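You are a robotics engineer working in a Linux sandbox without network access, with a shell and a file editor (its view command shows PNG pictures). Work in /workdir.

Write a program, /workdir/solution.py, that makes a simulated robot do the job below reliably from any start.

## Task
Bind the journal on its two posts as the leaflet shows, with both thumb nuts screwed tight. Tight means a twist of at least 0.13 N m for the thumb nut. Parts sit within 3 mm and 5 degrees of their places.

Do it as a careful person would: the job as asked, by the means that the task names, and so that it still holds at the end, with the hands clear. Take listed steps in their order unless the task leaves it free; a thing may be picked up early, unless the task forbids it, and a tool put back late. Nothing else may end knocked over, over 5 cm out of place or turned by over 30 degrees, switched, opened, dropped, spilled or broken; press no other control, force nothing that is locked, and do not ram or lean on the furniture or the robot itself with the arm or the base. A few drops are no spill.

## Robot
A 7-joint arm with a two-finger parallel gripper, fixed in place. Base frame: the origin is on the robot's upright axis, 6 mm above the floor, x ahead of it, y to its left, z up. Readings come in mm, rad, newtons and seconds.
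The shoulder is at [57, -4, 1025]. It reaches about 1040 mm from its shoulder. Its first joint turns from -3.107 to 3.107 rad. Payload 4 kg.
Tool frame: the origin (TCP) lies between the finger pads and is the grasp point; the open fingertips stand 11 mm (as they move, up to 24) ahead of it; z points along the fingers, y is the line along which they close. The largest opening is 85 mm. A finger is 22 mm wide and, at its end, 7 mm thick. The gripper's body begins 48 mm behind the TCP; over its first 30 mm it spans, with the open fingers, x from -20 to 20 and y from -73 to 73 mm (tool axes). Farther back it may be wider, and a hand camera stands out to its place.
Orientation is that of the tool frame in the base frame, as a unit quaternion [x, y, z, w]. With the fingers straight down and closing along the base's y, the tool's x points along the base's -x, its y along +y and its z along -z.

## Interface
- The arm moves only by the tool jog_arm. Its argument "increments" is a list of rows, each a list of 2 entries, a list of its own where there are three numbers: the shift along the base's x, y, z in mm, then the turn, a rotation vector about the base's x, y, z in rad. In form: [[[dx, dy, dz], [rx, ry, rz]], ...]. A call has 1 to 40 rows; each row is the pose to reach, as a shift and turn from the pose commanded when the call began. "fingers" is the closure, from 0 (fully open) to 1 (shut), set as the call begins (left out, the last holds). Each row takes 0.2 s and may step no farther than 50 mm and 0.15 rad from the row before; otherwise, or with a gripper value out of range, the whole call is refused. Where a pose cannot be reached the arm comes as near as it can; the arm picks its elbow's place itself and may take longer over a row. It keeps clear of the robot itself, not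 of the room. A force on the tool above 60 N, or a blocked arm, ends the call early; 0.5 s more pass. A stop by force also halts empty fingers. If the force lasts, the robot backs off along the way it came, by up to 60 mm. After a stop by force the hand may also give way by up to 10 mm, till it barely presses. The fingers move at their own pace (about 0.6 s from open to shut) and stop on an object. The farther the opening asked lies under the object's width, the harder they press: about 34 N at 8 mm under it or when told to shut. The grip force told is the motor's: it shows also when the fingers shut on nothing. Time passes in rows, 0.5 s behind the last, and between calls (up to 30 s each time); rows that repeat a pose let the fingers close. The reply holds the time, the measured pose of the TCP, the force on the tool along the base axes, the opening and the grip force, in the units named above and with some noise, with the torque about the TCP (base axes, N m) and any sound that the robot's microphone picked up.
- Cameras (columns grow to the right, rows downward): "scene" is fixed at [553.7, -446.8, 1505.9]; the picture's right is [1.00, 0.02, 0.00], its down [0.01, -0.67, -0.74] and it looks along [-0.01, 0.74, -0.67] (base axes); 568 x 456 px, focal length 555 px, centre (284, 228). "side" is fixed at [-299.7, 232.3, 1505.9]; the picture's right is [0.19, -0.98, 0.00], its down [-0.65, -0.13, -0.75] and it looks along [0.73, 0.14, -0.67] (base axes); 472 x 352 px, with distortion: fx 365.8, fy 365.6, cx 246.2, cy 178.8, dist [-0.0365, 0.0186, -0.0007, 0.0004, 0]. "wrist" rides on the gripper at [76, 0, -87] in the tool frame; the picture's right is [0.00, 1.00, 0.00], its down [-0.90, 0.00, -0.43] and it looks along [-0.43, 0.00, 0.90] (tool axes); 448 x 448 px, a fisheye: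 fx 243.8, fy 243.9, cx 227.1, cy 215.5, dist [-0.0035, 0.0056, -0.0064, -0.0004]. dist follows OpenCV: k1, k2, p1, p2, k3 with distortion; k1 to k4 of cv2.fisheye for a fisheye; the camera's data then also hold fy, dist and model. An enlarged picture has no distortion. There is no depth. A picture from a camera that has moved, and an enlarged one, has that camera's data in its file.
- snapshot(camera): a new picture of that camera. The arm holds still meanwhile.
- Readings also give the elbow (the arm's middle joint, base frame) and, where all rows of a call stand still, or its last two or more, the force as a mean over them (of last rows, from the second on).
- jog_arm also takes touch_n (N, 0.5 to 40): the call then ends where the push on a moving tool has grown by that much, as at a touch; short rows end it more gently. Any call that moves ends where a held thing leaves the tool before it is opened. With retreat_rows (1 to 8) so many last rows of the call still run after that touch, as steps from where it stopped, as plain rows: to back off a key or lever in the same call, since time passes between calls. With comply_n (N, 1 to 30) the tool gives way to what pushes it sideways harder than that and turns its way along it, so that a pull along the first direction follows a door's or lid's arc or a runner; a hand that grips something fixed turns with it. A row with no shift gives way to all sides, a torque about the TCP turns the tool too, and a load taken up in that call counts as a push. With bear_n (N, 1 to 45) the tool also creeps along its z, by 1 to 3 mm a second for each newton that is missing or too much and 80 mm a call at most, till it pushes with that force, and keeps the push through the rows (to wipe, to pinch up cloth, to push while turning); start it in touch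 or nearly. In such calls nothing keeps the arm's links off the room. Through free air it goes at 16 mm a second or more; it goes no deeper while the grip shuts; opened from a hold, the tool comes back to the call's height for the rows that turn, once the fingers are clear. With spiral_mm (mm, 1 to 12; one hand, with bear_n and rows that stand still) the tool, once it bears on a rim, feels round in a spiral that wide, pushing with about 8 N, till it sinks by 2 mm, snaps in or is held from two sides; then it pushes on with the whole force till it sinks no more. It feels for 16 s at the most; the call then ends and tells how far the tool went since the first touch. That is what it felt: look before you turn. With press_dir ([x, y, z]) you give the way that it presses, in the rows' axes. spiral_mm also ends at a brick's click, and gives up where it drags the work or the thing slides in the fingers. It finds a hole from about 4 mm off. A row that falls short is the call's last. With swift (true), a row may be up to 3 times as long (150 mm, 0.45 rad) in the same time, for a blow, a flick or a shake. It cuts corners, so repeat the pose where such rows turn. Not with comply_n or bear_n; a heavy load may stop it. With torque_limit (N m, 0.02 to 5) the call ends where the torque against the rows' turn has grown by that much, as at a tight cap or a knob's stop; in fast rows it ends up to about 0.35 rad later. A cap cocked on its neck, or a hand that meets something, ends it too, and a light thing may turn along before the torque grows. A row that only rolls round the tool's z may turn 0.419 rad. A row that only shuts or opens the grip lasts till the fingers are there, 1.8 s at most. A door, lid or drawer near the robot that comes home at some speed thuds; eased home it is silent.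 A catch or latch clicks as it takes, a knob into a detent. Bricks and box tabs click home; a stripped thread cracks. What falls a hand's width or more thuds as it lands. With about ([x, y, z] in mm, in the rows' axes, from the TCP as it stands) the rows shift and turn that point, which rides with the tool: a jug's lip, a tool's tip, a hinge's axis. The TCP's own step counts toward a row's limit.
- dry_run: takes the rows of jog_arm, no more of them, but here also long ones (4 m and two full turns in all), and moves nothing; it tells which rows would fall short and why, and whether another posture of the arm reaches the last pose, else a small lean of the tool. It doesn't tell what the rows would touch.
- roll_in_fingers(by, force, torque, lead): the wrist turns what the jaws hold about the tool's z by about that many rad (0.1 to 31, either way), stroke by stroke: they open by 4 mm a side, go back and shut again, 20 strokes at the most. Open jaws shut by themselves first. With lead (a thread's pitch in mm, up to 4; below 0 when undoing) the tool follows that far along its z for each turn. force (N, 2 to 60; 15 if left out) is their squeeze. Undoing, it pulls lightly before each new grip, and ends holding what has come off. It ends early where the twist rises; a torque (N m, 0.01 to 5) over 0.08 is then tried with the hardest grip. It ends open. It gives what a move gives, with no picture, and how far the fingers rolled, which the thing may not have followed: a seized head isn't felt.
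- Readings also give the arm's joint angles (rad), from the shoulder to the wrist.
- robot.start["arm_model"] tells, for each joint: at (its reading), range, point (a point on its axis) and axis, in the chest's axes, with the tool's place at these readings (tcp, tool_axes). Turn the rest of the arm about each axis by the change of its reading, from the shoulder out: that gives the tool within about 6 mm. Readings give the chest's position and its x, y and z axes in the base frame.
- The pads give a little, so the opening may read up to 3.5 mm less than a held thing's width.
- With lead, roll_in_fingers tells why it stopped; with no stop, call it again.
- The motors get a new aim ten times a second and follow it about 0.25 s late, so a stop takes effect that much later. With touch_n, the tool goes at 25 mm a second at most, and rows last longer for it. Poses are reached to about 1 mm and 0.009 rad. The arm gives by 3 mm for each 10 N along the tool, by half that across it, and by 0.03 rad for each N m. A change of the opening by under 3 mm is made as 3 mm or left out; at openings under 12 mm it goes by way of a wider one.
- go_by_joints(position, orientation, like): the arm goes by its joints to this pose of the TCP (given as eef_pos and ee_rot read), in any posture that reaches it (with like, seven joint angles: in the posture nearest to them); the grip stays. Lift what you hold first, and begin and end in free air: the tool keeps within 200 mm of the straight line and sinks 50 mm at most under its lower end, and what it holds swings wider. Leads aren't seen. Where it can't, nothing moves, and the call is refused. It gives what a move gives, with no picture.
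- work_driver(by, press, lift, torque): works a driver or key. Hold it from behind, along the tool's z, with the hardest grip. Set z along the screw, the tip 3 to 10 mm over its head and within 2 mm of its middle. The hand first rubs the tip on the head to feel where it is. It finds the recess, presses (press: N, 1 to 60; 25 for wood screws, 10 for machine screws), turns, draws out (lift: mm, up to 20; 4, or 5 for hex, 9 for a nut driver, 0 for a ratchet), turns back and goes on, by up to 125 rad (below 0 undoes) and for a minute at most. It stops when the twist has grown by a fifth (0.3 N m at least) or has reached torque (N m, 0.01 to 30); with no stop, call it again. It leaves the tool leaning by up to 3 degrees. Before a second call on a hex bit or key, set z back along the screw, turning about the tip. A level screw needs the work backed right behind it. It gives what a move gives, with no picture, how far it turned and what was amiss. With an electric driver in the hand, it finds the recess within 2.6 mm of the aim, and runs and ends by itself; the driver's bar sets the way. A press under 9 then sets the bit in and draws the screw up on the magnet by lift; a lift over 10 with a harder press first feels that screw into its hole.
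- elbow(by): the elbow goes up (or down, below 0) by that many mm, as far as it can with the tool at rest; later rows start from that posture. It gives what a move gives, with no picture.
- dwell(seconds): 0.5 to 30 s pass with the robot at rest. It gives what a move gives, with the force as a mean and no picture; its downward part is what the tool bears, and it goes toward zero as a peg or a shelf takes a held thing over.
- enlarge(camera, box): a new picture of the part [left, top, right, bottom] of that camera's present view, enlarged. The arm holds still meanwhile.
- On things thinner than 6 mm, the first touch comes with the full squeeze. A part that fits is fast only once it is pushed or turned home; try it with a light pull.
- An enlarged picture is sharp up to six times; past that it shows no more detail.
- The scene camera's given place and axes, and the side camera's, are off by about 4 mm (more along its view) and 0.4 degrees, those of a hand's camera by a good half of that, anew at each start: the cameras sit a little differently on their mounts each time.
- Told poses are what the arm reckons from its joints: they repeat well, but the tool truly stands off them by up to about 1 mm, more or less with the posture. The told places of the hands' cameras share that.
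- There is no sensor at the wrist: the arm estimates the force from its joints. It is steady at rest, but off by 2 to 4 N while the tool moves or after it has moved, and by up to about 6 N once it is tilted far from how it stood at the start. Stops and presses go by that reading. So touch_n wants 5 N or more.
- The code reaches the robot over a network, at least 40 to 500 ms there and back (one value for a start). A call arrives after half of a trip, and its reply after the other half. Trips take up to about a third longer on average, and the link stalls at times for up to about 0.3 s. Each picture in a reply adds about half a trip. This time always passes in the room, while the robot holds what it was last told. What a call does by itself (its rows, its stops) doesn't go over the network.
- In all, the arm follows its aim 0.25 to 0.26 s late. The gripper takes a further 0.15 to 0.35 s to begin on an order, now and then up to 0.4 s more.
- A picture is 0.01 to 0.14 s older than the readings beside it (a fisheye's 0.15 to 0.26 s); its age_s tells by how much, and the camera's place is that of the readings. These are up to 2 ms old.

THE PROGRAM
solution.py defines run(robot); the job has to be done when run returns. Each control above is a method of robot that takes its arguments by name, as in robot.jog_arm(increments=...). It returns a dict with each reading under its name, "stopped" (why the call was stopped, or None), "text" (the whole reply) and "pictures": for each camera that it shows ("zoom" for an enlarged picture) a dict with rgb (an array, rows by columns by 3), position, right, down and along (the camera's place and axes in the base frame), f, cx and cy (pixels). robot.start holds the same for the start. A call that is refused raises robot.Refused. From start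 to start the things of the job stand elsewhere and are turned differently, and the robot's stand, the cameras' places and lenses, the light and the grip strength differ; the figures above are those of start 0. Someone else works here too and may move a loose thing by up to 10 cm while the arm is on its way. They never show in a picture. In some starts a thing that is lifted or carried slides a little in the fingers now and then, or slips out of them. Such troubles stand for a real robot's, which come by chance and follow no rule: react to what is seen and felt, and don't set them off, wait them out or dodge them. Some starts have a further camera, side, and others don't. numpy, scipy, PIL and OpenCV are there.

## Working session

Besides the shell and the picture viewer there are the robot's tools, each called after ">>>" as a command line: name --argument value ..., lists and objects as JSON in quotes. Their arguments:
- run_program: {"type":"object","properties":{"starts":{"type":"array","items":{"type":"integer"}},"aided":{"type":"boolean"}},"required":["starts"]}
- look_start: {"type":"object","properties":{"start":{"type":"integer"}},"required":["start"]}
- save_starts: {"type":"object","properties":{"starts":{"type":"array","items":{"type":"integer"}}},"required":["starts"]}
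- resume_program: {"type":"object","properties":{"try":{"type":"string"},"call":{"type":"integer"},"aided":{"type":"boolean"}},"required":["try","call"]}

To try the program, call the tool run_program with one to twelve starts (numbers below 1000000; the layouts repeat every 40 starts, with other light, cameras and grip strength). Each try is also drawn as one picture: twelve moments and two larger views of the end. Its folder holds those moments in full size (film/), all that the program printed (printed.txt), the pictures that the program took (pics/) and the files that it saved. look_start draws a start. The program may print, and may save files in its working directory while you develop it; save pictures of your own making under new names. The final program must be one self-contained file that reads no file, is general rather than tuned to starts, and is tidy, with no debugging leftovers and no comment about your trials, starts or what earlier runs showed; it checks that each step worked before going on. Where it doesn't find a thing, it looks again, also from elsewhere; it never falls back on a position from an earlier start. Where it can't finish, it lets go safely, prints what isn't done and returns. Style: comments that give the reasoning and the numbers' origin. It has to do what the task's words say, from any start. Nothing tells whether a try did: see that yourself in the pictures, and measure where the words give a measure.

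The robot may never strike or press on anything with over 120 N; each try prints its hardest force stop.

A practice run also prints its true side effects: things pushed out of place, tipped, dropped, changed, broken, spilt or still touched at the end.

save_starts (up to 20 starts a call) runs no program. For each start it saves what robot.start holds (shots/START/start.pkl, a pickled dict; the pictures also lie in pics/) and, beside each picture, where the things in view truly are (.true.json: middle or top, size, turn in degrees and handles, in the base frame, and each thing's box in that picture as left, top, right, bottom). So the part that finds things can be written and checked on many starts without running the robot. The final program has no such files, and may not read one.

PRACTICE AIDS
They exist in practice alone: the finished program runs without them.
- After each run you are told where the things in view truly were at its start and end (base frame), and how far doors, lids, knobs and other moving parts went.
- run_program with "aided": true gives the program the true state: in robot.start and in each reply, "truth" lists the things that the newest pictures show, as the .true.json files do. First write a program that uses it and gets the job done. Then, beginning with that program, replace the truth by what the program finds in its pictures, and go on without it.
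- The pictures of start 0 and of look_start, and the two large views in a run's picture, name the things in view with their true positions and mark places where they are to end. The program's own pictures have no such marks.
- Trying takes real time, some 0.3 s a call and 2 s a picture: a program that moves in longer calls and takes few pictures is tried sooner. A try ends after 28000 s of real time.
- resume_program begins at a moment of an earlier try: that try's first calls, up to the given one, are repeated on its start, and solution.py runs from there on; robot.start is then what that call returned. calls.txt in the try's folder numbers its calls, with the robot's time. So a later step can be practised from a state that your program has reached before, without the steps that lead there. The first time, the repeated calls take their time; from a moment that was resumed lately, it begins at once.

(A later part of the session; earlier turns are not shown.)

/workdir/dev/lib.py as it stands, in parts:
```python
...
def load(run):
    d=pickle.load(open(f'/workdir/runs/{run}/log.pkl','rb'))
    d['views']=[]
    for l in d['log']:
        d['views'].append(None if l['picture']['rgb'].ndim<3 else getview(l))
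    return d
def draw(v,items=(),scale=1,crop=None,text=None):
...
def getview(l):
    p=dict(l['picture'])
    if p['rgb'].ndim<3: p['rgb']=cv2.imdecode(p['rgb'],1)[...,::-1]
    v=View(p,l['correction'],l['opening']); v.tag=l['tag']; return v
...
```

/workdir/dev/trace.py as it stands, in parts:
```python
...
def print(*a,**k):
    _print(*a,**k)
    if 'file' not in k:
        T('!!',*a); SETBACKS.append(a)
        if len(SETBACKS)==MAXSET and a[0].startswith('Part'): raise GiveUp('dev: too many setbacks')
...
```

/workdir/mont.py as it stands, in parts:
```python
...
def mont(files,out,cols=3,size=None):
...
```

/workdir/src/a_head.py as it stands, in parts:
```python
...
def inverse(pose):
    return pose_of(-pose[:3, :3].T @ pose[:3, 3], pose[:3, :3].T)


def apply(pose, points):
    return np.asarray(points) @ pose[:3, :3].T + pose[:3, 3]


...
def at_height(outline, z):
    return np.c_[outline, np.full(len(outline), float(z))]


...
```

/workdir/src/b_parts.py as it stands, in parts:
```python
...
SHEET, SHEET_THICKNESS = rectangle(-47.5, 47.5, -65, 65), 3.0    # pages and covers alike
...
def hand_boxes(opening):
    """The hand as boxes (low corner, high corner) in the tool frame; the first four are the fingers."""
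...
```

```bash
cd /workdir; head -14 /tmp/top.log | cut -c1-90; for s in 10 12; do echo "== $s"; grep -vE '^(survey|find_tips)' runs/020_start$s/trace.txt | cut -c1-330 | awk '/==== 1 /{print;exit}{print}'; done
```

```text
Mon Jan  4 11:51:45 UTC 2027
 2501 agent     20   0  734652 346536  61024 R  82.6   8.5   0:16.47 python3.13
 2513 agent     20   0  612328 224120  61072 R  53.4   5.5   0:15.80 python3.13
 2505 agent     20   0  666412 277984  60844 R  43.7   6.8   0:17.66 python3.13
 2526 agent     20   0  568508 177804  60948 R  19.4   4.4   0:13.99 python3.13
    1 root      10 -10   73652  19936   9960 S   0.0   0.5   0:42.01 process_a+
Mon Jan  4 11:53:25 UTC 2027
    1 root      10 -10   73476  19924   9960 S   0.0   0.5   0:42.74 process_a+
    2 root      20   0       0      0      0 S   0.0   0.0   0:00.00 kthreadd
    3 root      20   0       0      0      0 S   0.0   0.0   0:00.00 pool_work+
    4 root       0 -20       0      0      0 I   0.0   0.0   0:00.00 kworker/R+
    5 root       0 -20       0      0      0 I   0.0   0.0   0:00.00 kworker/R+
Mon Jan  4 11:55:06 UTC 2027
 2513 agent     20   0  839844 452028  61072 R  93.4  11.1   1:21.99 python3.13
== 10
find_board[c17 v7 1.3s] (array([565.17, 300.51, 761.68]), -45.4, array([ 0.58, -0.58,  0.38]))
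find_rings[c45 v34 7.2s] hints nut [ 185.4 -172.3   -6.7] y-90 t47.5 e32; bead [255.8 175.2  -8.6] y-0 t82.6 e17
find_rings[c66 v53 7.9s] hints bead [-252.5  177.6   -8.5] y-179 t82.1 e21
look_closely[c70 v54 0.3s] thumb nut [ 183.2 -171.    -6.8] y-90 t46.1 e44 sup0.16 
take_stock[c70 v54 19.4s] 10 beads 2 nuts 6 pages
plan_grasp[c70 v54 0.4s] [325.7  84.8  30.4] y66 t21.0 held [-9.34 -9.99 25.16] sk20.7 direct True
look_closely[c74 v55 0.1s] teal page [315.7  87.8   3.9] y6 t0.9 e0 sup0.26 
plan_grasp[c74 v55 0.3s] [324.3  83.6  30.9] y66 t21.0 held [ -9.34 -10.06  25.16] sk20.7 direct True
measure_load[c79 v56 0.0s] [-9.96 -9.77 24.89] sk21.1 sup0.97 part [315.2  87.6  33.1] y6 t0.9 F[-0.4 -0.2 -1.4]
pick[c79 v56 1.0s] open 36.9 q[-0.58  0.62  0.04]
measure_load[c83 v59 0.0s] [-9.53 -9.86 24.36] sk21.9 sup0.93 part [-106.   -21.2   95.6] y-0 t0.9 F[ 0.4 -0.9 -0.5]
measure_load[c85 v60 0.0s] [-9.86 -9.99 24.65] sk21.7 sup0.99 part [ 0.1  0.3 87.5] y-1 t0.7 F[-0.8 -0.9 -0.6]
measure_load[c87 v61 0.0s] [-9.13 -9.5  23.46] sk22.4 sup0.86 part [ 0.8  0.4 78.6] y-0 t0.9 F[-1.3  0.8 -0.7]
  call 88 jog_arm {'touch_n': 6} eef_pos: [567.8, 291.1, 862.0] | contact_force: [-1.1, 0.0, 0.4] | moment: [-0.16, -0.22, -0.04] | opening: 36.9 | stopped in row 5: TOUCH
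measure_load[c89 v62 0.0s] [-8.82 -9.02 21.54] sk23.9 sup0.88 part [ 0.6 -0.3 77.1] y-0 t2.0 F[-1.1  0.   0.4]
  call 90 jog_arm {'touch_n': 6} eef_pos: [567.3, 291.0, 861.5] | contact_force: [-1.9, -0.7, -0.6] | moment: [0.12, -0.47, 0.22] | opening: 36.9 | stopped in row 4: TOUCH
measure_load[c91 v63 0.0s] [-8.9  -9.29 21.48] sk26.6 sup0.87 part [ 0.3  0.3 76.7] y-0 t2.4 F[-1.9 -0.7 -0.6]
measure_load[c93 v64 0.0s] [-9.   -9.   21.71] sk26.4 sup0.87 part [-0.2  0.7 69.2] y-0 t0.1 F[-1.3  0.6 -0.4]
  call 94 jog_arm {'touch_n': 8.0} eef_pos: [566.4, 291.6, 796.4] | contact_force: [-0.9, -0.8, 0.0] | moment: [0.07, -0.3, 0.11] | opening: 36.9 | stopped in row 9: TOUCH
!! Part 1: the teal page can't be threaded in this grip.
measure_load[c98 v65 0.0s] [-10.44 -10.03  23.92] sk27.8 sup0.97 part [ -1.1   1.2 113.3] y-0 t1.3 F[ 0.4  0.9 -0.1]
plan_spot[c98 v65 0.5s] [  -6.7 -142.9   29.5] y-29 t27.8
set_down[c102 v65 0.6s] [   0.8 -134.8    5. ] y-89 t0.1
find_on_posts[c106 v66 0.0s] [-0.7  0.8  5.9] y0 t1.8 sup0.65
add[c106 v66 2.2s] ==== 1 teal page done at 128 s, wall 184
== 12
find_board[c17 v7 1.3s] (array([472.02, 432.75, 748.87]), -46.6, array([ 4.53, -1.61,  4.01]))
find_rings[c45 v34 7.3s] hints nut [ 100.  -165.    -7.3] y90 t89.9 e26
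find_rings[c70 v57 11.1s] hints nut [  91.8 -165.9   -7.3] y-87 t90.0 e21; bead [-254.5  177.1   -8.5] y-180 t81.2 e17
look_closely[c73 v59 2.5s] thumb nut [ 100.  -165.    -7.3] y90 t89.9 e26 sup0.23 NOT THERE
look_closely[c77 v61 1.5s] spacer bead [-254.5  177.1   -8.5] y-180 t81.2 e17 sup0.23 NOT THERE
look_closely[c82 v63 1.4s] spacer bead [-254.5  177.1   -8.5] y-180 t81.2 e17 sup0.23 NOT THERE
find_rings[c114 v94 20.4s] hints nut [  92.6 -165.7   -7.3] y87 t90.0 e15; nut [-394.9  -60.    19.5] y77 t89.9 e12; bead [-253.9  196.    -8.6] y179 t82.7 e14; bead [-254.1  176.5   -8.5] y180 t81.3 e20; bead [-57.3  59.2  13. ] y-0 t71.2 e12; bead [-210.2   16.5   11.3] y-178 t90.0 e12; bead [-214.   125.4    8.9] y-180 t89.9 
find_rings[c149 v127 17.9s] hints nut [  99.7 -164.6   -7.3] y90 t89.9 e25; bead [252.7 197.7  -9.1] y4 t89.9 e16; bead [  91.6 -164.5   -9.1] y-96 t90.0 e13; nut [ -43.6 -184.8   23.3] y-84 t89.9 e17
find_rings[c186 v163 16.7s] hints nut [  99.4 -164.6   -7.2] y83 t88.8 e19; nut [-41.8  70.8  13.7] y-90 t89.9 e16; bead [252.7 204.2  -9.1] y2 t89.9 e14; bead [252.6 194.6  -9.1] y1 t89.9 e16
find_rings[c220 v196 22.2s] hints bead [-253.8  202.6   -8.5] y180 t80.6 e15; nut [-253.6  171.7   -6.5] y-179 t79.9 e16; nut [-331.3   18.9   14.1] y-90 t89.9 e14; nut [-253.5  184.8   -6.6] y179 t80.2 e18
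look_closely[c223 v198 2.8s] thumb nut [  99.7 -164.6   -7.3] y90 t89.9 e25 sup0.21 NOT THERE
look_closely[c227 v200 1.5s] spacer bead [-254.1  176.5   -8.5] y180 t81.3 e20 sup0.21 NOT THERE
look_closely[c232 v202 1.6s] spacer bead [-254.1  176.5   -8.5] y180 t81.3 e20 sup0.21 NOT THERE
look_closely[c236 v204 4.2s] thumb nut [ -43.6 -184.8   23.3] y-84 t89.9 e17 sup0.21 NOT THERE
look_closely[c239 v206 2.8s] thumb nut [-41.8  70.8  13.7] y-90 t89.9 e16 sup0.21 NOT THERE
look_closely[c242 v208 1.6s] spacer bead [252.7 197.7  -9.1] y4 t89.9 e16 sup0.21 NOT THERE
look_closely[c246 v210 1.5s] spacer bead [252.7 197.7  -9.1] y4 t89.9 e16 sup0.21 NOT THERE
look_closely[c249 v212 1.6s] spacer bead [-253.8  202.6   -8.5] y180 t80.6 e15 sup0.21 NOT THERE
look_closely[c253 v214 1.5s] spacer bead [-253.8  202.6   -8.5] y180 t80.6 e15 sup0.21 NOT THERE
look_closely[c257 v216 1.5s] thumb nut [-331.3   18.9   14.1] y-90 t89.9 e14 sup0.21 NOT THERE
look_closely[c262 v218 2.8s] thumb nut [-331.3   18.9   14.1] y-90 t89.9 e14 sup0.21 NOT THERE
look_closely[c265 v220 2.8s] spacer bead [-214.   125.4    8.9] y-180 t89.9 e13 sup0.21 NOT THERE
look_closely[c269 v222 2.9s] spacer bead [-214.   125.4    8.9] y-180 t89.9 e13 sup0.21 NOT THERE
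take_stock[c269 v222 142.4s] 10 beads 1 nuts 6 pages
plan_grasp[c269 v222 0.2s] [410.7 -81.5  17.7] y154 t18.3 held [17.15 -5.37 24.49] sk0.0 direct True
look_closely[c272 v223 1.2s] pink page [386.1 -79.1   0.1] y5 t18.3 e0 sup0.30 NOT THERE
!! Part 1: the pink page isn't where it was seen.
find_on_posts[c277 v224 0.0s] [-0.1 -0.1  5.3] y0 t2.5 sup0.67
add[c277 v224 1.6s] ==== 1 pink page done at 374 s, wall 481
```

```bash
cd /workdir && grep -vE '^(survey|find_tips)' runs/020_start0/trace.txt | sed 's/eef_pos.*mean force/mf/; s/contact_force.*opening/o/' | cut -c1-300
```

```text
find_board[c17 v7 1.2s] (array([521.31, 340.97, 752.72]), -41.1, array([ 0.48, -0.59,  3.69]))
find_rings[c42 v31 7.2s] hints nut [ -14.  -164.3   -7.3] y-91 t90.0 e17; bead [  71.9 -175.4   -9.1] y91 t90.0 e21; bead [  22.3 -185.8   -9.1] y-30 t89.9 e16; bead [ -16.6 -164.6   -9.1] y-92 t90.0 e13; bead [252.6 198.4  -9.1] y4 t89.9 e12; nut [  70.2 -174.7   -7.3] y88 t90.0 e20
find_rings[c67 v54 9.0s] hints bead [  66.4 -176.6   -9.1] y-94 t90.0 e19; bead [  22.2 -187.7   -9.1] y-31 t90.0 e41; nut [ -18.8 -166.1   -7.3] y93 t90.0 e22; bead [  73.5 -177.3   -9.1] y88 t90.0 e23; bead [-253.8  176.    -9.1] y180 t89.9 e12
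look_closely[c69 v55 0.3s] spacer bead [  23.5 -186.5   -9.1] y-45 t90.0 e46 sup0.67 
look_closely[c72 v56 0.3s] thumb nut [  71.  -175.2   -7.3] y-92 t89.9 e51 sup0.67 
look_closely[c75 v58 2.5s] thumb nut [ -18.8 -166.1   -7.3] y93 t90.0 e22 sup0.67 NOT THERE
look_closely[c79 v59 0.3s] spacer bead [ -14.4 -165.    -9.1] y90 t89.9 e49 sup0.67 
take_stock[c79 v59 25.1s] 10 beads 2 nuts 6 pages
plan_grasp[c79 v59 0.3s] [320.3 122.5  29.6] y62 t21.0 held [ 1.65 -2.93 29.29] sk20.6 direct True
look_closely[c82 v60 0.1s] teal page [321.6 134.5   2.5] y-103 t0.8 e0 sup0.26 
plan_grasp[c82 v60 0.2s] [318.7 122.5  29.5] y62 t21.0 held [ 1.45 -2.96 29.51] sk21.7 direct True
measure_load[c87 v61 0.0s] [ 2.29 -2.79 28.43] sk21.1 sup0.90 part [322.  135.   32.9] y-103 t0.2 F[-1.5 -1.7 -0.7]
pick[c87 v61 0.7s] open 37.6 q[-0.53  0.54 -0.06]
measure_load[c91 v64 0.0s] [ 2.68 -2.6  29.08] sk21.2 sup0.98 part [34.3 -9.7 95.1] y-0 t0.5 F[-0.1 -4.  -1.3]
measure_load[c93 v65 0.0s] [ 2.47 -2.9  29.23] sk21.2 sup0.95 part [ 0.4  0.3 87.3] y-0 t0.2 F[ 0.2 -3.   0.4]
measure_load[c95 v66 0.0s] [ 2.33 -2.96 28.77] sk21.0 sup0.96 part [-0.2 -0.2 77.5] y-0 t0.4 F[-0.1 -2.  -0.7]
measure_load[c97 v67 0.0s] [ 2.33 -2.9  28.7 ] sk21.1 sup0.92 part [-0.3 -0.3 68.8] y-0 t0.7 F[-0.6 -2.  -0.7]
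find_on_posts[c101 v68 0.0s] [-0.2 -0.3  6.3] y-1 t0.5 sup0.95
add[c101 v68 1.1s] ==== 1 teal page done at 139 s, wall 174
plan_grasp[c101 v68 0.3s] [  33.7 -193.1    9.8] y147 t14.0 held [ 7.25  0.   21.36] sk76.0 direct False
look_closely[c104 v69 0.3s] spacer bead [  23.3 -186.2   -9.1] y-33 t89.9 e44 sup0.95 
plan_grasp[c104 v69 0.3s] [  33.5 -192.8    9.8] y147 t14.0 held [ 7.25  0.   21.35] sk75.9 direct False
measure_load[c109 v70 0.0s] [ 6.47  0.   21.19] sk75.7 sup0.90 part [  23.5 -186.4   20.9] y-33 t89.7 F[-0.7 -2.9 -1.2]
pick[c109 v70 1.1s] open 17.6 q[-0.92  2.    0.88]
plan_spot[c109 v70 0.2s] [-112.9  -50.9   27.4] y131 t50.0
set_down[c114 v70 0.2s] [-105.4  -60.1    5. ] y0 t0.0
plan_grasp[c114 v70 0.2s] [-105.4  -60.1   25.9] y135 t0.0 held [-0.    0.   20.88] sk0.0 direct True
look_closely[c116 v71 0.1s] spacer bead [-107.1  -57.9    5. ] y-0 t0.2 e62 sup0.90 
plan_grasp[c116 v71 0.2s] [-107.1  -57.8   25.9] y135 t0.2 held [ 0.01 -0.   20.89] sk0.0 direct True
measure_load[c121 v72 0.0s] [-0.29 -0.32 20.64] sk1.5 sup0.81 part [-107.4  -57.6   35.3] y-0 t1.5 F[-0.4 -2.2 -1.1]
pick[c121 v72 0.6s] open 17.6 q[-0.62  1.61  0.35]
measure_load[c125 v74 0.0s] [ 0.15  0.07 20.39] sk1.0 sup0.83 part [   3.  -101.4   97.2] y-15 t2.3 F[ 0.7 -0.5 -1.2]
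measure_load[c127 v75 0.0s] [-0.31 -0.11 20.29] sk0.8 sup0.88 part [-36.  -41.6  89.9] y-15 t0.5 F[-1.8 -2.3 -0.4]
measure_load[c129 v76 0.0s] [-0.21 -0.09 20.05] sk0.6 sup0.89 part [-35.  -41.7  79.8] y-15 t0.4 F[-1.4 -2.6  0. ]
  call 130 jog_arm {'touch_n': 6} eef_pos: [468.0, 333.3, 849.5] | o: 17.6 | stopped in row 6: TOUCH
measure_load[c131 v77 0.0s] [ 0.01 -0.38 20.11] sk0.7 sup0.77 part [-35.4 -41.1  76.7] y-15 t0.3 F[-2.2 -2.1 -0.8]
measure_load[c134 v79 0.0s] [ 0.03 -0.09 20.13] sk0.8 sup0.86 part [-36.1 -42.1  71. ] y-15 t0.5 F[-1.4 -1.1  1.4]
find_on_posts[c138 v80 0.0s] [-36.7 -41.7  11.2] y0 t0.3 sup0.79
add[c138 v80 2.5s] ==== 2 spacer bead done at 193 s, wall 248
plan_grasp[c138 v80 0.2s] [ -14.3 -173.     9.2] y90 t0.0 held [ 8.   -0.   18.36] sk89.9 direct False
look_closely[c141 v82 2.8s] spacer bead [ -14.4 -165.    -9.1] y90 t89.9 e49 sup0.79 NOT THERE
!! Part 3: the spacer bead isn't where it was seen.
find_on_posts[c145 v83 0.0s] None sup0.35
find_on_posts[c148 v84 0.0s] None sup0.35
find_rings[c170 v105 7.0s] hints nut [ -13.9 -163.9   -7.3] y88 t90.0 e15; bead [  71.9 -175.1   -9.1] y92 t90.0 e22; bead [253.8 177.8  -8.5] y-0 t81.4 e22; bead [ -16.5 -164.1   -9.1] y-94 t90.0 e13; nut [  70.2 -174.4   -7.3] y88 t90.0 e21
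find_rings[c195 v128 9.1s] hints bead [  66.2 -176.6   -9.1] y-94 t90.0 e21; nut [ -18.8 -166.3   -7.3] y-89 t90.0 e18; nut [  69.5 -176.6   -7.3] y-92 t90.0 e25; bead [ -16.4 -166.5   -9.1] y-88 t90.0 e17
look_closely[c197 v129 0.3s] thumb nut [  70.6 -175.2   -7.3] y88 t90.0 e50 sup0.67 
look_closely[c200 v131 1.6s] spacer bead [253.8 177.8  -8.5] y-0 t81.4 e22 sup0.67 NOT THERE
look_closely[c204 v133 1.6s] spacer bead [253.8 177.8  -8.5] y-0 t81.4 e22 sup0.67 NOT THERE
look_closely[c207 v135 2.8s] thumb nut [ -18.8 -166.3   -7.3] y-89 t90.0 e18 sup0.67 NOT THERE
look_closely[c211 v136 0.3s] spacer bead [ -14.4 -164.9   -9.1] y92 t89.9 e49 sup0.67 
take_stock[c211 v136 27.6s] 9 beads 2 nuts 6 pages
plan_grasp[c211 v136 0.2s] [ -14.3 -172.9    9.2] y-90 t0.0 held [-8.    0.   18.36] sk89.9 direct False
look_closely[c214 v137 0.3s] spacer bead [ -14.5 -164.6   -9.1] y-93 t89.9 e42 sup0.67 
plan_grasp[c214 v137 0.2s] [ -14.4 -172.6    9.2] y-90 t0.0 held [-8.    0.   18.36] sk89.9 direct False
measure_load[c219 v138 0.0s] [-7.85 -0.1  18.14] sk89.9 sup1.00 part [ -14.5 -165.3   20.9] y-92 t89.9 F[-0.9 -1.6 -2.6]
pick[c219 v138 0.9s] open 16.8 q[ 0.12  2.   -2.72]
plan_spot[c219 v138 0.2s] [-99.8 -53.5  25.1] y-34 t60.0
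set_down[c224 v138 0.3s] [-90.3 -60.5   5. ] y0 t0.0
plan_grasp[c224 v138 0.1s] [-90.3 -60.5  25.9] y-45 t0.0 held [ 0.   -0.   20.88] sk0.0 direct True
look_closely[c226 v139 0.1s] spacer bead [-93.5 -58.    5. ] y-0 t0.1 e58 sup1.00 
plan_grasp[c226 v139 0.2s] [-93.5 -58.   25.9] y-45 t0.1 held [ 0.    0.   20.89] sk0.0 direct True
measure_load[c233 v140 0.0s] [-0.08  0.27 20.37] sk1.6 sup0.90 part [-93.9 -58.1  35.6] y-0 t1.6 F[-1.2 -2.1 -2.3]
pick[c233 v140 0.6s] open 17.6 q[ 0.1   1.63 -2.22]
measure_load[c236 v142 0.0s] [ 0.13  0.47 20.48] sk0.6 sup0.93 part [-88.4  88.6  97. ] y-0 t1.9 F[-1.4 -4.3 -0.8]
measure_load[c238 v143 0.0s] [ 0.31  0.12 20.64] sk1.2 sup0.88 part [-35.9  41.5  89.8] y-0 t1.0 F[-2.3 -0.8 -1.2]
measure_load[c240 v144 0.0s] [ 0.15 -0.07 20.47] sk1.0 sup0.93 part [-36.4  42.2  78.9] y-0 t0.6 F[-0.9 -2.5  0.2]
measure_load[c242 v145 0.0s] [ 0.05 -0.21 20.26] sk1.1 sup0.84 part [-35.5  42.   71.3] y-0 t0.1 F[-1.9 -1.1  1.3]
find_on_posts[c246 v146 0.0s] [-35.4  41.9  11.3] y0 t0.1 sup0.84
add[c246 v146 33.1s] ==== 3 spacer bead done at 345 s, wall 419
plan_grasp[c246 v146 0.4s] [  70.3 -182.9   10.1] y-92 t7.0 held [-5.5   0.   18.21] sk83.0 direct False
look_closely[c249 v147 0.3s] thumb nut [  71.8 -174.7   -7.3] y89 t90.0 e51 sup0.84 
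plan_grasp[c249 v147 0.3s] [  71.5 -182.4   10.1] y-92 t7.0 held [-5.5   0.   18.21] sk83.0 direct False
measure_load[c254 v148 0.0s] [-5.52 -0.27 19.23] sk82.8 sup0.96 part [  72.  -174.5   21.7] y-95 t89.7 F[-1.4 -2.4 -3.6]
pick[c254 v148 1.2s] open 21.6 q[ 0.16  2.03 -2.34]
plan_spot[c254 v148 0.2s] [ 95.7 -94.7  23.7] y-49 t60.0
set_down[c259 v148 0.3s] [ 104.6 -105.     5. ] y0 t0.0
plan_grasp[c259 v148 0.1s] [ 104.6 -105.    25.8] y-60 t0.0 held [ 0.   -0.   20.77] sk0.0 direct True
look_closely[c261 v149 0.1s] thumb nut [ 102.6 -102.5    5. ] y0 t0.1 e60 sup0.96 
plan_grasp[c261 v149 0.1s] [ 102.6 -102.5   25.8] y-45 t0.1 held [-0.    0.   20.77] sk0.0 direct True
measure_load[c266 v150 0.0s] [ 0.32 -0.19 20.66] sk0.4 sup0.95 part [ 102.6 -102.8   35.2] y0 t0.6 F[-1.5 -2.6 -2.2]
pick[c266 v150 0.5s] open 21.6 q[ 0.13  1.6  -1.8 ]
measure_load[c269 v152 0.0s] [ 0.56  0.18 20.23] sk0.4 sup0.93 part [-97.5  -2.6  97. ] y15 t0.5 F[-1.  -2.1  0. ]
measure_load[c271 v153 0.0s] [ 0.33 -0.27 20.56] sk0.2 sup0.90 part [-36.2 -42.2  90.6] y15 t0.1 F[-1.  -1.  -2.7]
  call 272 jog_arm {'touch_n': 6} eef_pos: [465.6, 333.1, 854.0] | o: 21.6 | stopped in row 9: TOUCH
measure_load[c273 v154 0.0s] [ 0.34 -0.02 20.81] sk0.2 sup0.97 part [-36.5 -42.7  80.5] y15 t0.1 F[-1.6 -3.4 -0.7]
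  call 274 roll_in_fingers {'by': 3, 'lead': 0.8, 'torque': 0.2} mf: [-2.06, -3.25, -0.77] | moment: [0.29, -0.32, -0.09] | opening: 32.8 | fingers rolled: 3.002 | strokes: 3
find_on_posts[c275 v155 0.0s] [-36.4 -43.3  80.1] y-0 t0.3 sup0.96
  call 277 roll_in_fingers {'by': 31, 'lead': 0.8, 'torque': 0.2} mf: [-0.9, -1.39, -0.58] | moment: [0.2, -0.04, -0.21] | opening: 32.0 | fingers rolled: 16.406 | strokes: 6
find_on_posts[c278 v156 0.0s] [-36.  -43.7  78.4] y-0 t1.0 sup0.96
  call 280 roll_in_fingers {'by': 31, 'lead': 0.8, 'torque': 0.2} mf: [-1.1, -2.31, -1.87] | moment: [0.27, 0.0, -0.17] | opening: 32.0 | fingers rolled: 15.708 | strokes: 6
find_on_posts[c281 v157 0.0s] [-36.5 -43.5  76.7] y-0 t1.0 sup0.92
  call 283 roll_in_fingers {'by': 31, 'lead': 0.8, 'torque': 0.2} mf: [-1.67, -2.17, -1.31] | moment: [0.28, -0.11, -0.11] | opening: 31.6 | fingers rolled: 2.496 | strokes: 3 | stopped: the twist at the wrist rose to the torque asked for
find_on_posts[c284 v158 0.0s] [-36.4 -42.9  76.3] y-0 t0.2 sup0.95
  call 287 roll_in_fingers {'by': 6, 'lead': 0.8, 'torque': 0.2} mf: [0.27, -2.13, -0.33] | moment: [0.23, 0.21, -0.17] | opening: 33.2 | fingers rolled: 0.209 | strokes: 2 | stopped: the twist at the wrist rose to the torque asked for
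twist 0 [0.25, 0.23, -0.14] -2.087 33.9
twist 1 [0.03, 0.1, -0.15] -2.105 33.6
twist 2 [0.14, -0.07, 0.15] -2.114 33.5
twist 3 [0.25, -0.12, 0.28] -2.126 33.8
twist 4 [0.25, -0.02, 0.26] -2.145 33.8
twist 2 [0.19, 0.16, -0.08] -2.121 33.6
twist 0 [-0.15, 0.01, -0.04] -2.089 33.2
twist -1 [0.16, 0.11, -0.05] -2.075 33.8
twist -2 [0.38, 0.1, -0.14] -2.063 33.9
twist -3 [0.26, 0.08, -0.18] -2.051 33.9
twist -4 [0.27, -0.05, -0.22] -2.035 34.0
twist -6 [0.13, -0.3, -0.33] -2.009 33.7
twist -8 [0.01, -0.15, -0.24] -1.979 33.9
twist -12 [0.28, -0.25, -0.3] -1.916 33.6
twist -16 [0.24, 0.01, -0.24] -1.857 33.4
twist -24 [0.37, -0.12, -0.27] -1.735 34.1
twist -32 [0.09, 0.19, -0.17] -1.607 33.7
add[c307 v158 2.8s] ==== 4 thumb nut done at 626 s, wall 1111
wall 1113 s
```

```bash
cd /workdir && python3 - <<'E'
from dev.lib import *
ims=[]
for run,idx in (('020_start12',(58,59,197,198,223)),('020_start0',(57,59,81,137)),('020_start10',(54,62,63,64,65,66))):
    d=load(run)
    for i in idx:
        v=getview(d['log'][i]); ims.append(draw(v,text='%s %d'%(run[-2:],i))); print(run,i,apply(inverse(d['B']),v.eye),(inverse(d['B'])@d['log'][i]['arm'])[:3,3])
mont.mont(ims,'/tmp/a.png',5,300)
E
grep find_tips runs/020_start10/trace.txt | head -4; sed -n 92,96p runs/020_start10/calls.txt
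```

```text
020_start12 58 [104.45 -54.9  217.81] [ 100.34 -130.79  135.03]
020_start12 59 [104.31 -54.9  218.01] [ 100.34 -130.79  135.03]
020_start12 197 [105.5  -55.24 218.69] [ 100.19 -130.37  135.83]
020_start12 198 [105.42 -55.17 218.59] [ 100.19 -130.37  135.83]
020_start12 223 [373.54 -45.33 182.25] [410.32 -81.56  82.53]
020_start0 57 [-22.04 -57.05 218.9 ] [ -20.84 -132.03  135.48]
020_start0 59 [ -14.63 -274.96  219.5 ] [ -17.31 -200.09  136.18]
020_start0 81 [-13.76 -98.23 158.39] [ -14.41 -173.     74.48]
020_start0 137 [ -14.06 -247.27  157.7 ] [ -14.38 -172.58   73.98]
020_start10 54 [ 175.76 -282.43  223.03] [ 182.95 -206.7   136.62]
020_start10 62 [ 28.91  27.26 209.81] [  8.54  -4.74 100.32]
020_start10 63 [ 27.32  23.23 210.32] [ 8.26 -5.16 99.82]
020_start10 64 [ 24.17  19.34 203.95] [ 7.13 -5.31 92.52]
020_start10 65 [ 22.89  19.75 250.75] [  7.13  -5.03 139.32]
020_start10 66 [-68.92 -49.16 259.49] [-40.65 -84.32 153.22]
find_tips[c82 v58 0.1s] True [-35.38 -41.56 -35.11  42.76] sup0.80 
find_tips[c116 v69 0.0s] True [-37.14 -39.63] sup1.00 
find_tips[c136 v77 0.0s] True [-36.74  44.44] sup1.00 
find_tips[c182 v90 0.0s] True [-37.31 -39.6 ] sup1.00 
92 103.5 s jog_arm
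93 103.6 s enlarge
94 107.1 s jog_arm
95 108.7 s jog_arm
96 109.7 s jog_arm
```

View /tmp/a.png

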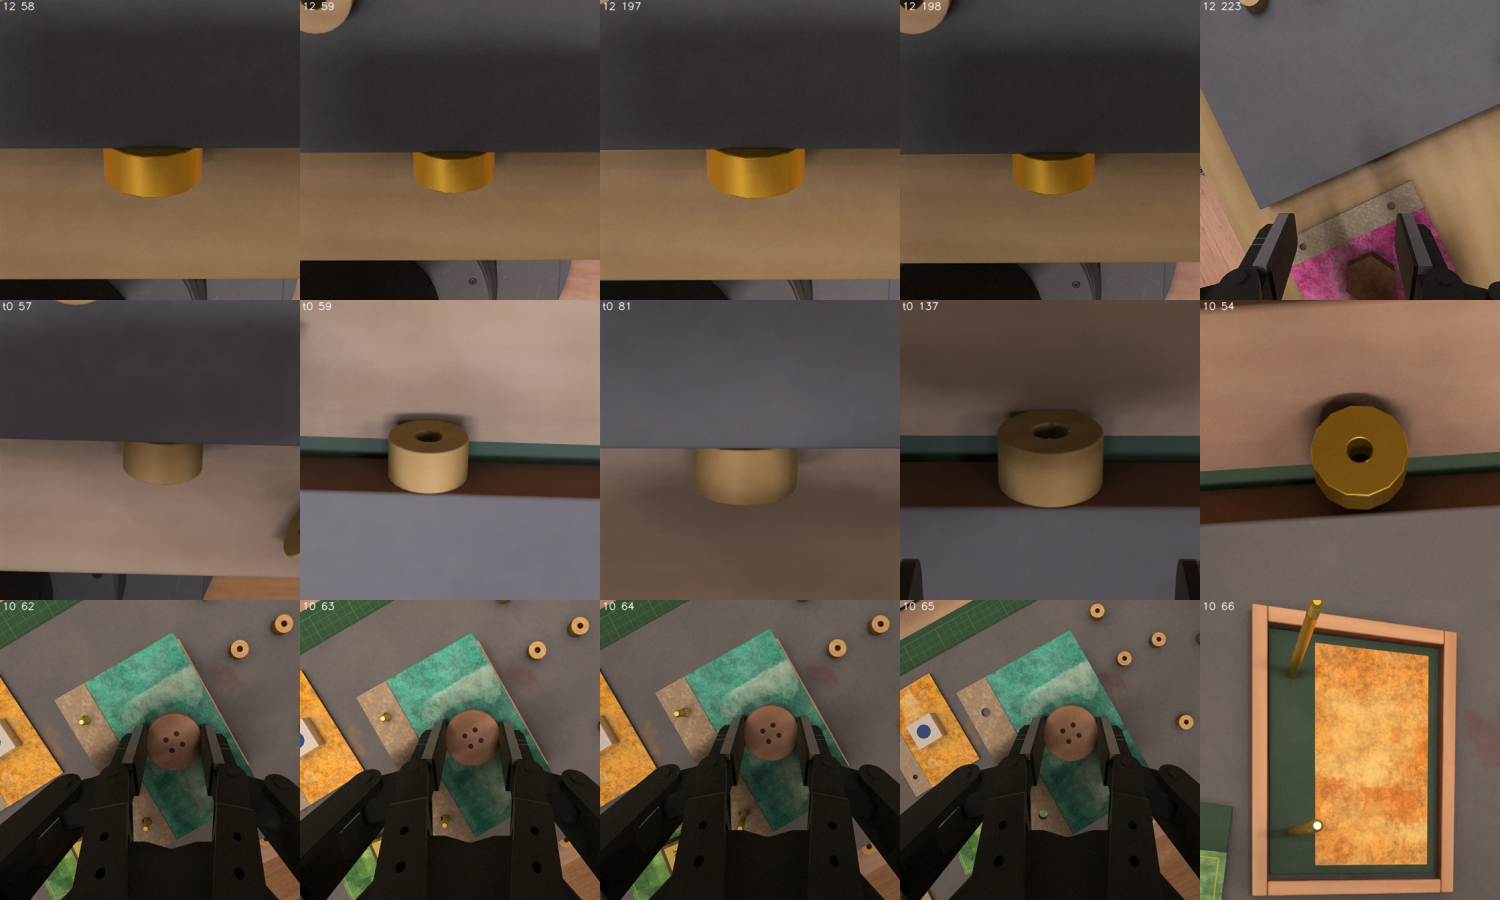

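```bash
cd /workdir && python3 - <<'E'
from dev.lib import *
d=load('020_start10'); B=d['B']; l=d['log'][64]
tool=l['arm'].copy(); tool[:3,3]=[566.4,291.6,796.4]
tips=apply(B,[[-35.4,-41.6,81],[-35.1,42.8,81]])
print(apply(inverse(tool),tips)); print(hand_boxes(37).reshape(-1,6)[::1][[5,7,8,9]])
held=d['log'][65]['load'][2]; print(apply(inverse(B)@tool@held,at_height(SHEET,-3)))
E
for s in 9 11 13; do echo == $s; grep -E 'hints|NOT|stock|direct False|!!' runs/020_start$s/trace.txt | cut -c1-260 | head -14; done; grep -A22 '==== 3' runs/020_start10/trace.txt | cut -c1-140 | head -9
```

```text
[[-26.7  -19.79 -64.53]
 [ 38.86 -61.31 -31.36]]
[[ -15.    -52.5   -32.08   15.    -15.5    -9.08]
 [ -18.    -73.    -95.     18.     -5.    -32.08]
 [ -20.    -38.   -100.     20.     38.    -48.  ]
 [ -54.    -16.   -121.    -30.     16.    -80.  ]]
[[-47.68 -64.37   8.48]
 [ 47.32 -64.41   8.29]
 [ 47.38  65.59   8.35]
 [-47.62  65.63   8.54]]
== 9
find_rings[c42 v31 7.3s] hints bead [ 159.8 -180.2   -9.1] y129 t90.0 e22; bead [253.4 178.2  -9.1] y3 t89.9 e15; bead [253.2 198.2  -9.1] y3 t89.9 e13
find_rings[c66 v53 8.2s] hints bead [-252.7  195.5   -9.1] y177 t89.9 e12
take_stock[c68 v54 21.4s] 10 beads 2 nuts 6 pages
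plan_grasp[c68 v54 0.3s] [392.2 139.8  27.7] y52 t23.4 held [-19.29   3.84  20.26] sk28.1 direct False
plan_grasp[c71 v55 0.3s] [390.6 139.7  29.4] y52 t23.8 held [-19.29   3.9   20.39] sk27.4 direct False
plan_grasp[c107 v68 0.2s] [ 166.8 -190.5    9.8] y128 t14.0 held [ 7.25  0.   21.35] sk75.9 direct False
plan_grasp[c110 v69 0.2s] [ 167.2 -190.3    9.8] y128 t14.0 held [ 7.25  0.   21.35] sk76.0 direct False
== 11
find_rings[c40 v29 7.9s] hints nut [  74.9 -171.9   -6.6] y-120 t48.6 e35; bead [ 178.1 -171.5   -9.1] y99 t90.0 e25; bead [ 228.7 -170.5   -9.1] y88 t90.0 e20; nut [253.4 193.   -7.3] y3 t89.9 e13
find_rings[c64 v51 10.5s] hints nut [  74.6 -170.8   -6.8] y-120 t46.1 e34; bead [-253.3  178.    -9.1] y178 t89.9 e19
look_closely[c70 v54 2.6s] spacer bead [ 228.7 -170.5   -9.1] y88 t90.0 e20 sup0.60 NOT THERE
find_rings[c117 v92 16.7s] hints nut [  74.9 -172.    -6.6] y-90 t48.5 e35; bead [ 178.  -171.6   -9.1] y99 t90.0 e22; bead [ 228.8 -170.5   -9.1] y88 t90.0 e21; bead [254.1 176.6  -9.1] y1 t89.9 e14
find_rings[c155 v128 22.0s] hints nut [  74.8 -170.6   -6.8] y-90 t46.0 e35; bead [-254.3  177.6   -8.5] y-179 t81.9 e19; bead [-364.5  -50.5   10.7] y68 t89.9 e14; bead [-214.4  127.4    8.9] y-179 t90.0 e14; bead [-210.6   17.9   12. ] y-178 t90.0 e12
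find_rings[c190 v162 22.4s] hints bead [  65.9 -160.4    9.9] y-90 t48.0 e16; bead [-253.7  204.9   -8.6] y-179 t82.8 e15; nut [-108.9  -59.1   10.7] y24 t89.9 e18; bead [-252.8  170.5   -9.1] y180 t89.9 e18; nut [-57.6  65.6  14.8] y0 t71.1 e18; bead [-134.6 
find_rings[c228 v199 18.7s] hints bead [ 176.1 -172.    -9.1] y-82 t90.0 e27; bead [ 228.1 -170.6   -9.1] y87 t90.0 e18; bead [373.7 177.3  12.7] y-61 t90.0 e12; bead [253.6 203.5  -9.1] y2 t89.9 e14; bead [253.4 173.7  -9.1] y0 t90.0 e14
look_closely[c234 v202 2.8s] spacer bead [ 228.8 -170.5   -9.1] y88 t90.0 e21 sup0.62 NOT THERE
look_closely[c242 v205 1.6s] spacer bead [-254.3  177.6   -8.5] y-179 t81.9 e19 sup0.62 NOT THERE
look_closely[c247 v207 1.6s] spacer bead [-254.3  177.6   -8.5] y-179 t81.9 e19 sup0.62 NOT THERE
look_closely[c252 v209 1.5s] thumb nut [-57.6  65.6  14.8] y0 t71.1 e18 sup0.62 NOT THERE
look_closely[c255 v211 2.8s] thumb nut [-108.9  -59.1   10.7] y24 t89.9 e18 sup0.62 NOT THERE
look_closely[c260 v213 2.8s] thumb nut [-108.9  -59.1   10.7] y24 t89.9 e18 sup0.62 NOT THERE
look_closely[c266 v215 2.8s] spacer bead [-134.6  138.2    8.9] y92 t89.9 e15 sup0.62 NOT THERE
== 13
find_rings[c43 v31 7.4s] hints nut [ 168.1 -163.5   -7.3] y90 t89.9 e15; bead [254.1 178.   -8.5] y-1 t81.9 e20
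find_rings[c68 v54 10.3s] hints bead [-249.9  162.     8.9] y178 t89.9 e21; nut [-251.6  190.7   -7.3] y178 t89.9 e14
look_closely[c71 v56 2.6s] spacer bead [-249.9  162.     8.9] y178 t89.9 e21 sup0.14 NOT THERE
look_closely[c76 v58 2.5s] spacer bead [-249.9  162.     8.9] y178 t89.9 e21 sup0.14 NOT THERE
look_closely[c79 v60 1.4s] spacer bead [254.1 178.   -8.5] y-1 t81.9 e20 sup0.14 NOT THERE
look_closely[c84 v62 1.5s] spacer bead [254.1 178.   -8.5] y-1 t81.9 e20 sup0.14 NOT THERE
look_closely[c88 v64 2.7s] thumb nut [ 168.1 -163.5   -7.3] y90 t89.9 e15 sup0.14 NOT THERE
take_stock[c92 v65 33.3s] 10 beads 2 nuts 6 pages
add[c149 v83 2.4s] ==== 3 spacer bead done at 184 s, wall 262
plan_grasp[c149 v83 0.4s] [ 180.9 -179.    12.1] y98 t12.8 held [ 5.29 -0.33 19.93] sk38.1 direct False
look_closely[c152 v84 0.5s] thumb nut [ 182.9 -171.4   -6.8] y-90 t46.4 e38 sup0.83 
plan_grasp[c152 v84 0.4s] [ 180.6 -179.4   12.1] y98 t12.9 held [ 5.29 -0.33 19.93] sk38.4 direct False
measure_load[c157 v85 0.0s] [ 4.44 -0.17 20.  ] sk37.9 sup0.82 part [ 183.1 -172.    23.3] y-90 t45.6 F[-1.9 -0.4 -0.9]
pick[c157 v85 1.6s] open 20.7 q[-0.2   1.85  0.43]
plan_spot[c157 v85 0.1s] [  91.5 -102.8   28.9] y60 t20.0
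set_down[c162 v85 0.2s] [  89.6 -105.1    5. ] y-0 t0.0
plan_grasp[c162 v85 1.1s] [  92.2 -103.6   25.8] y30 t0.0 held [-3.    0.   20.77] sk0.0 direct False
```

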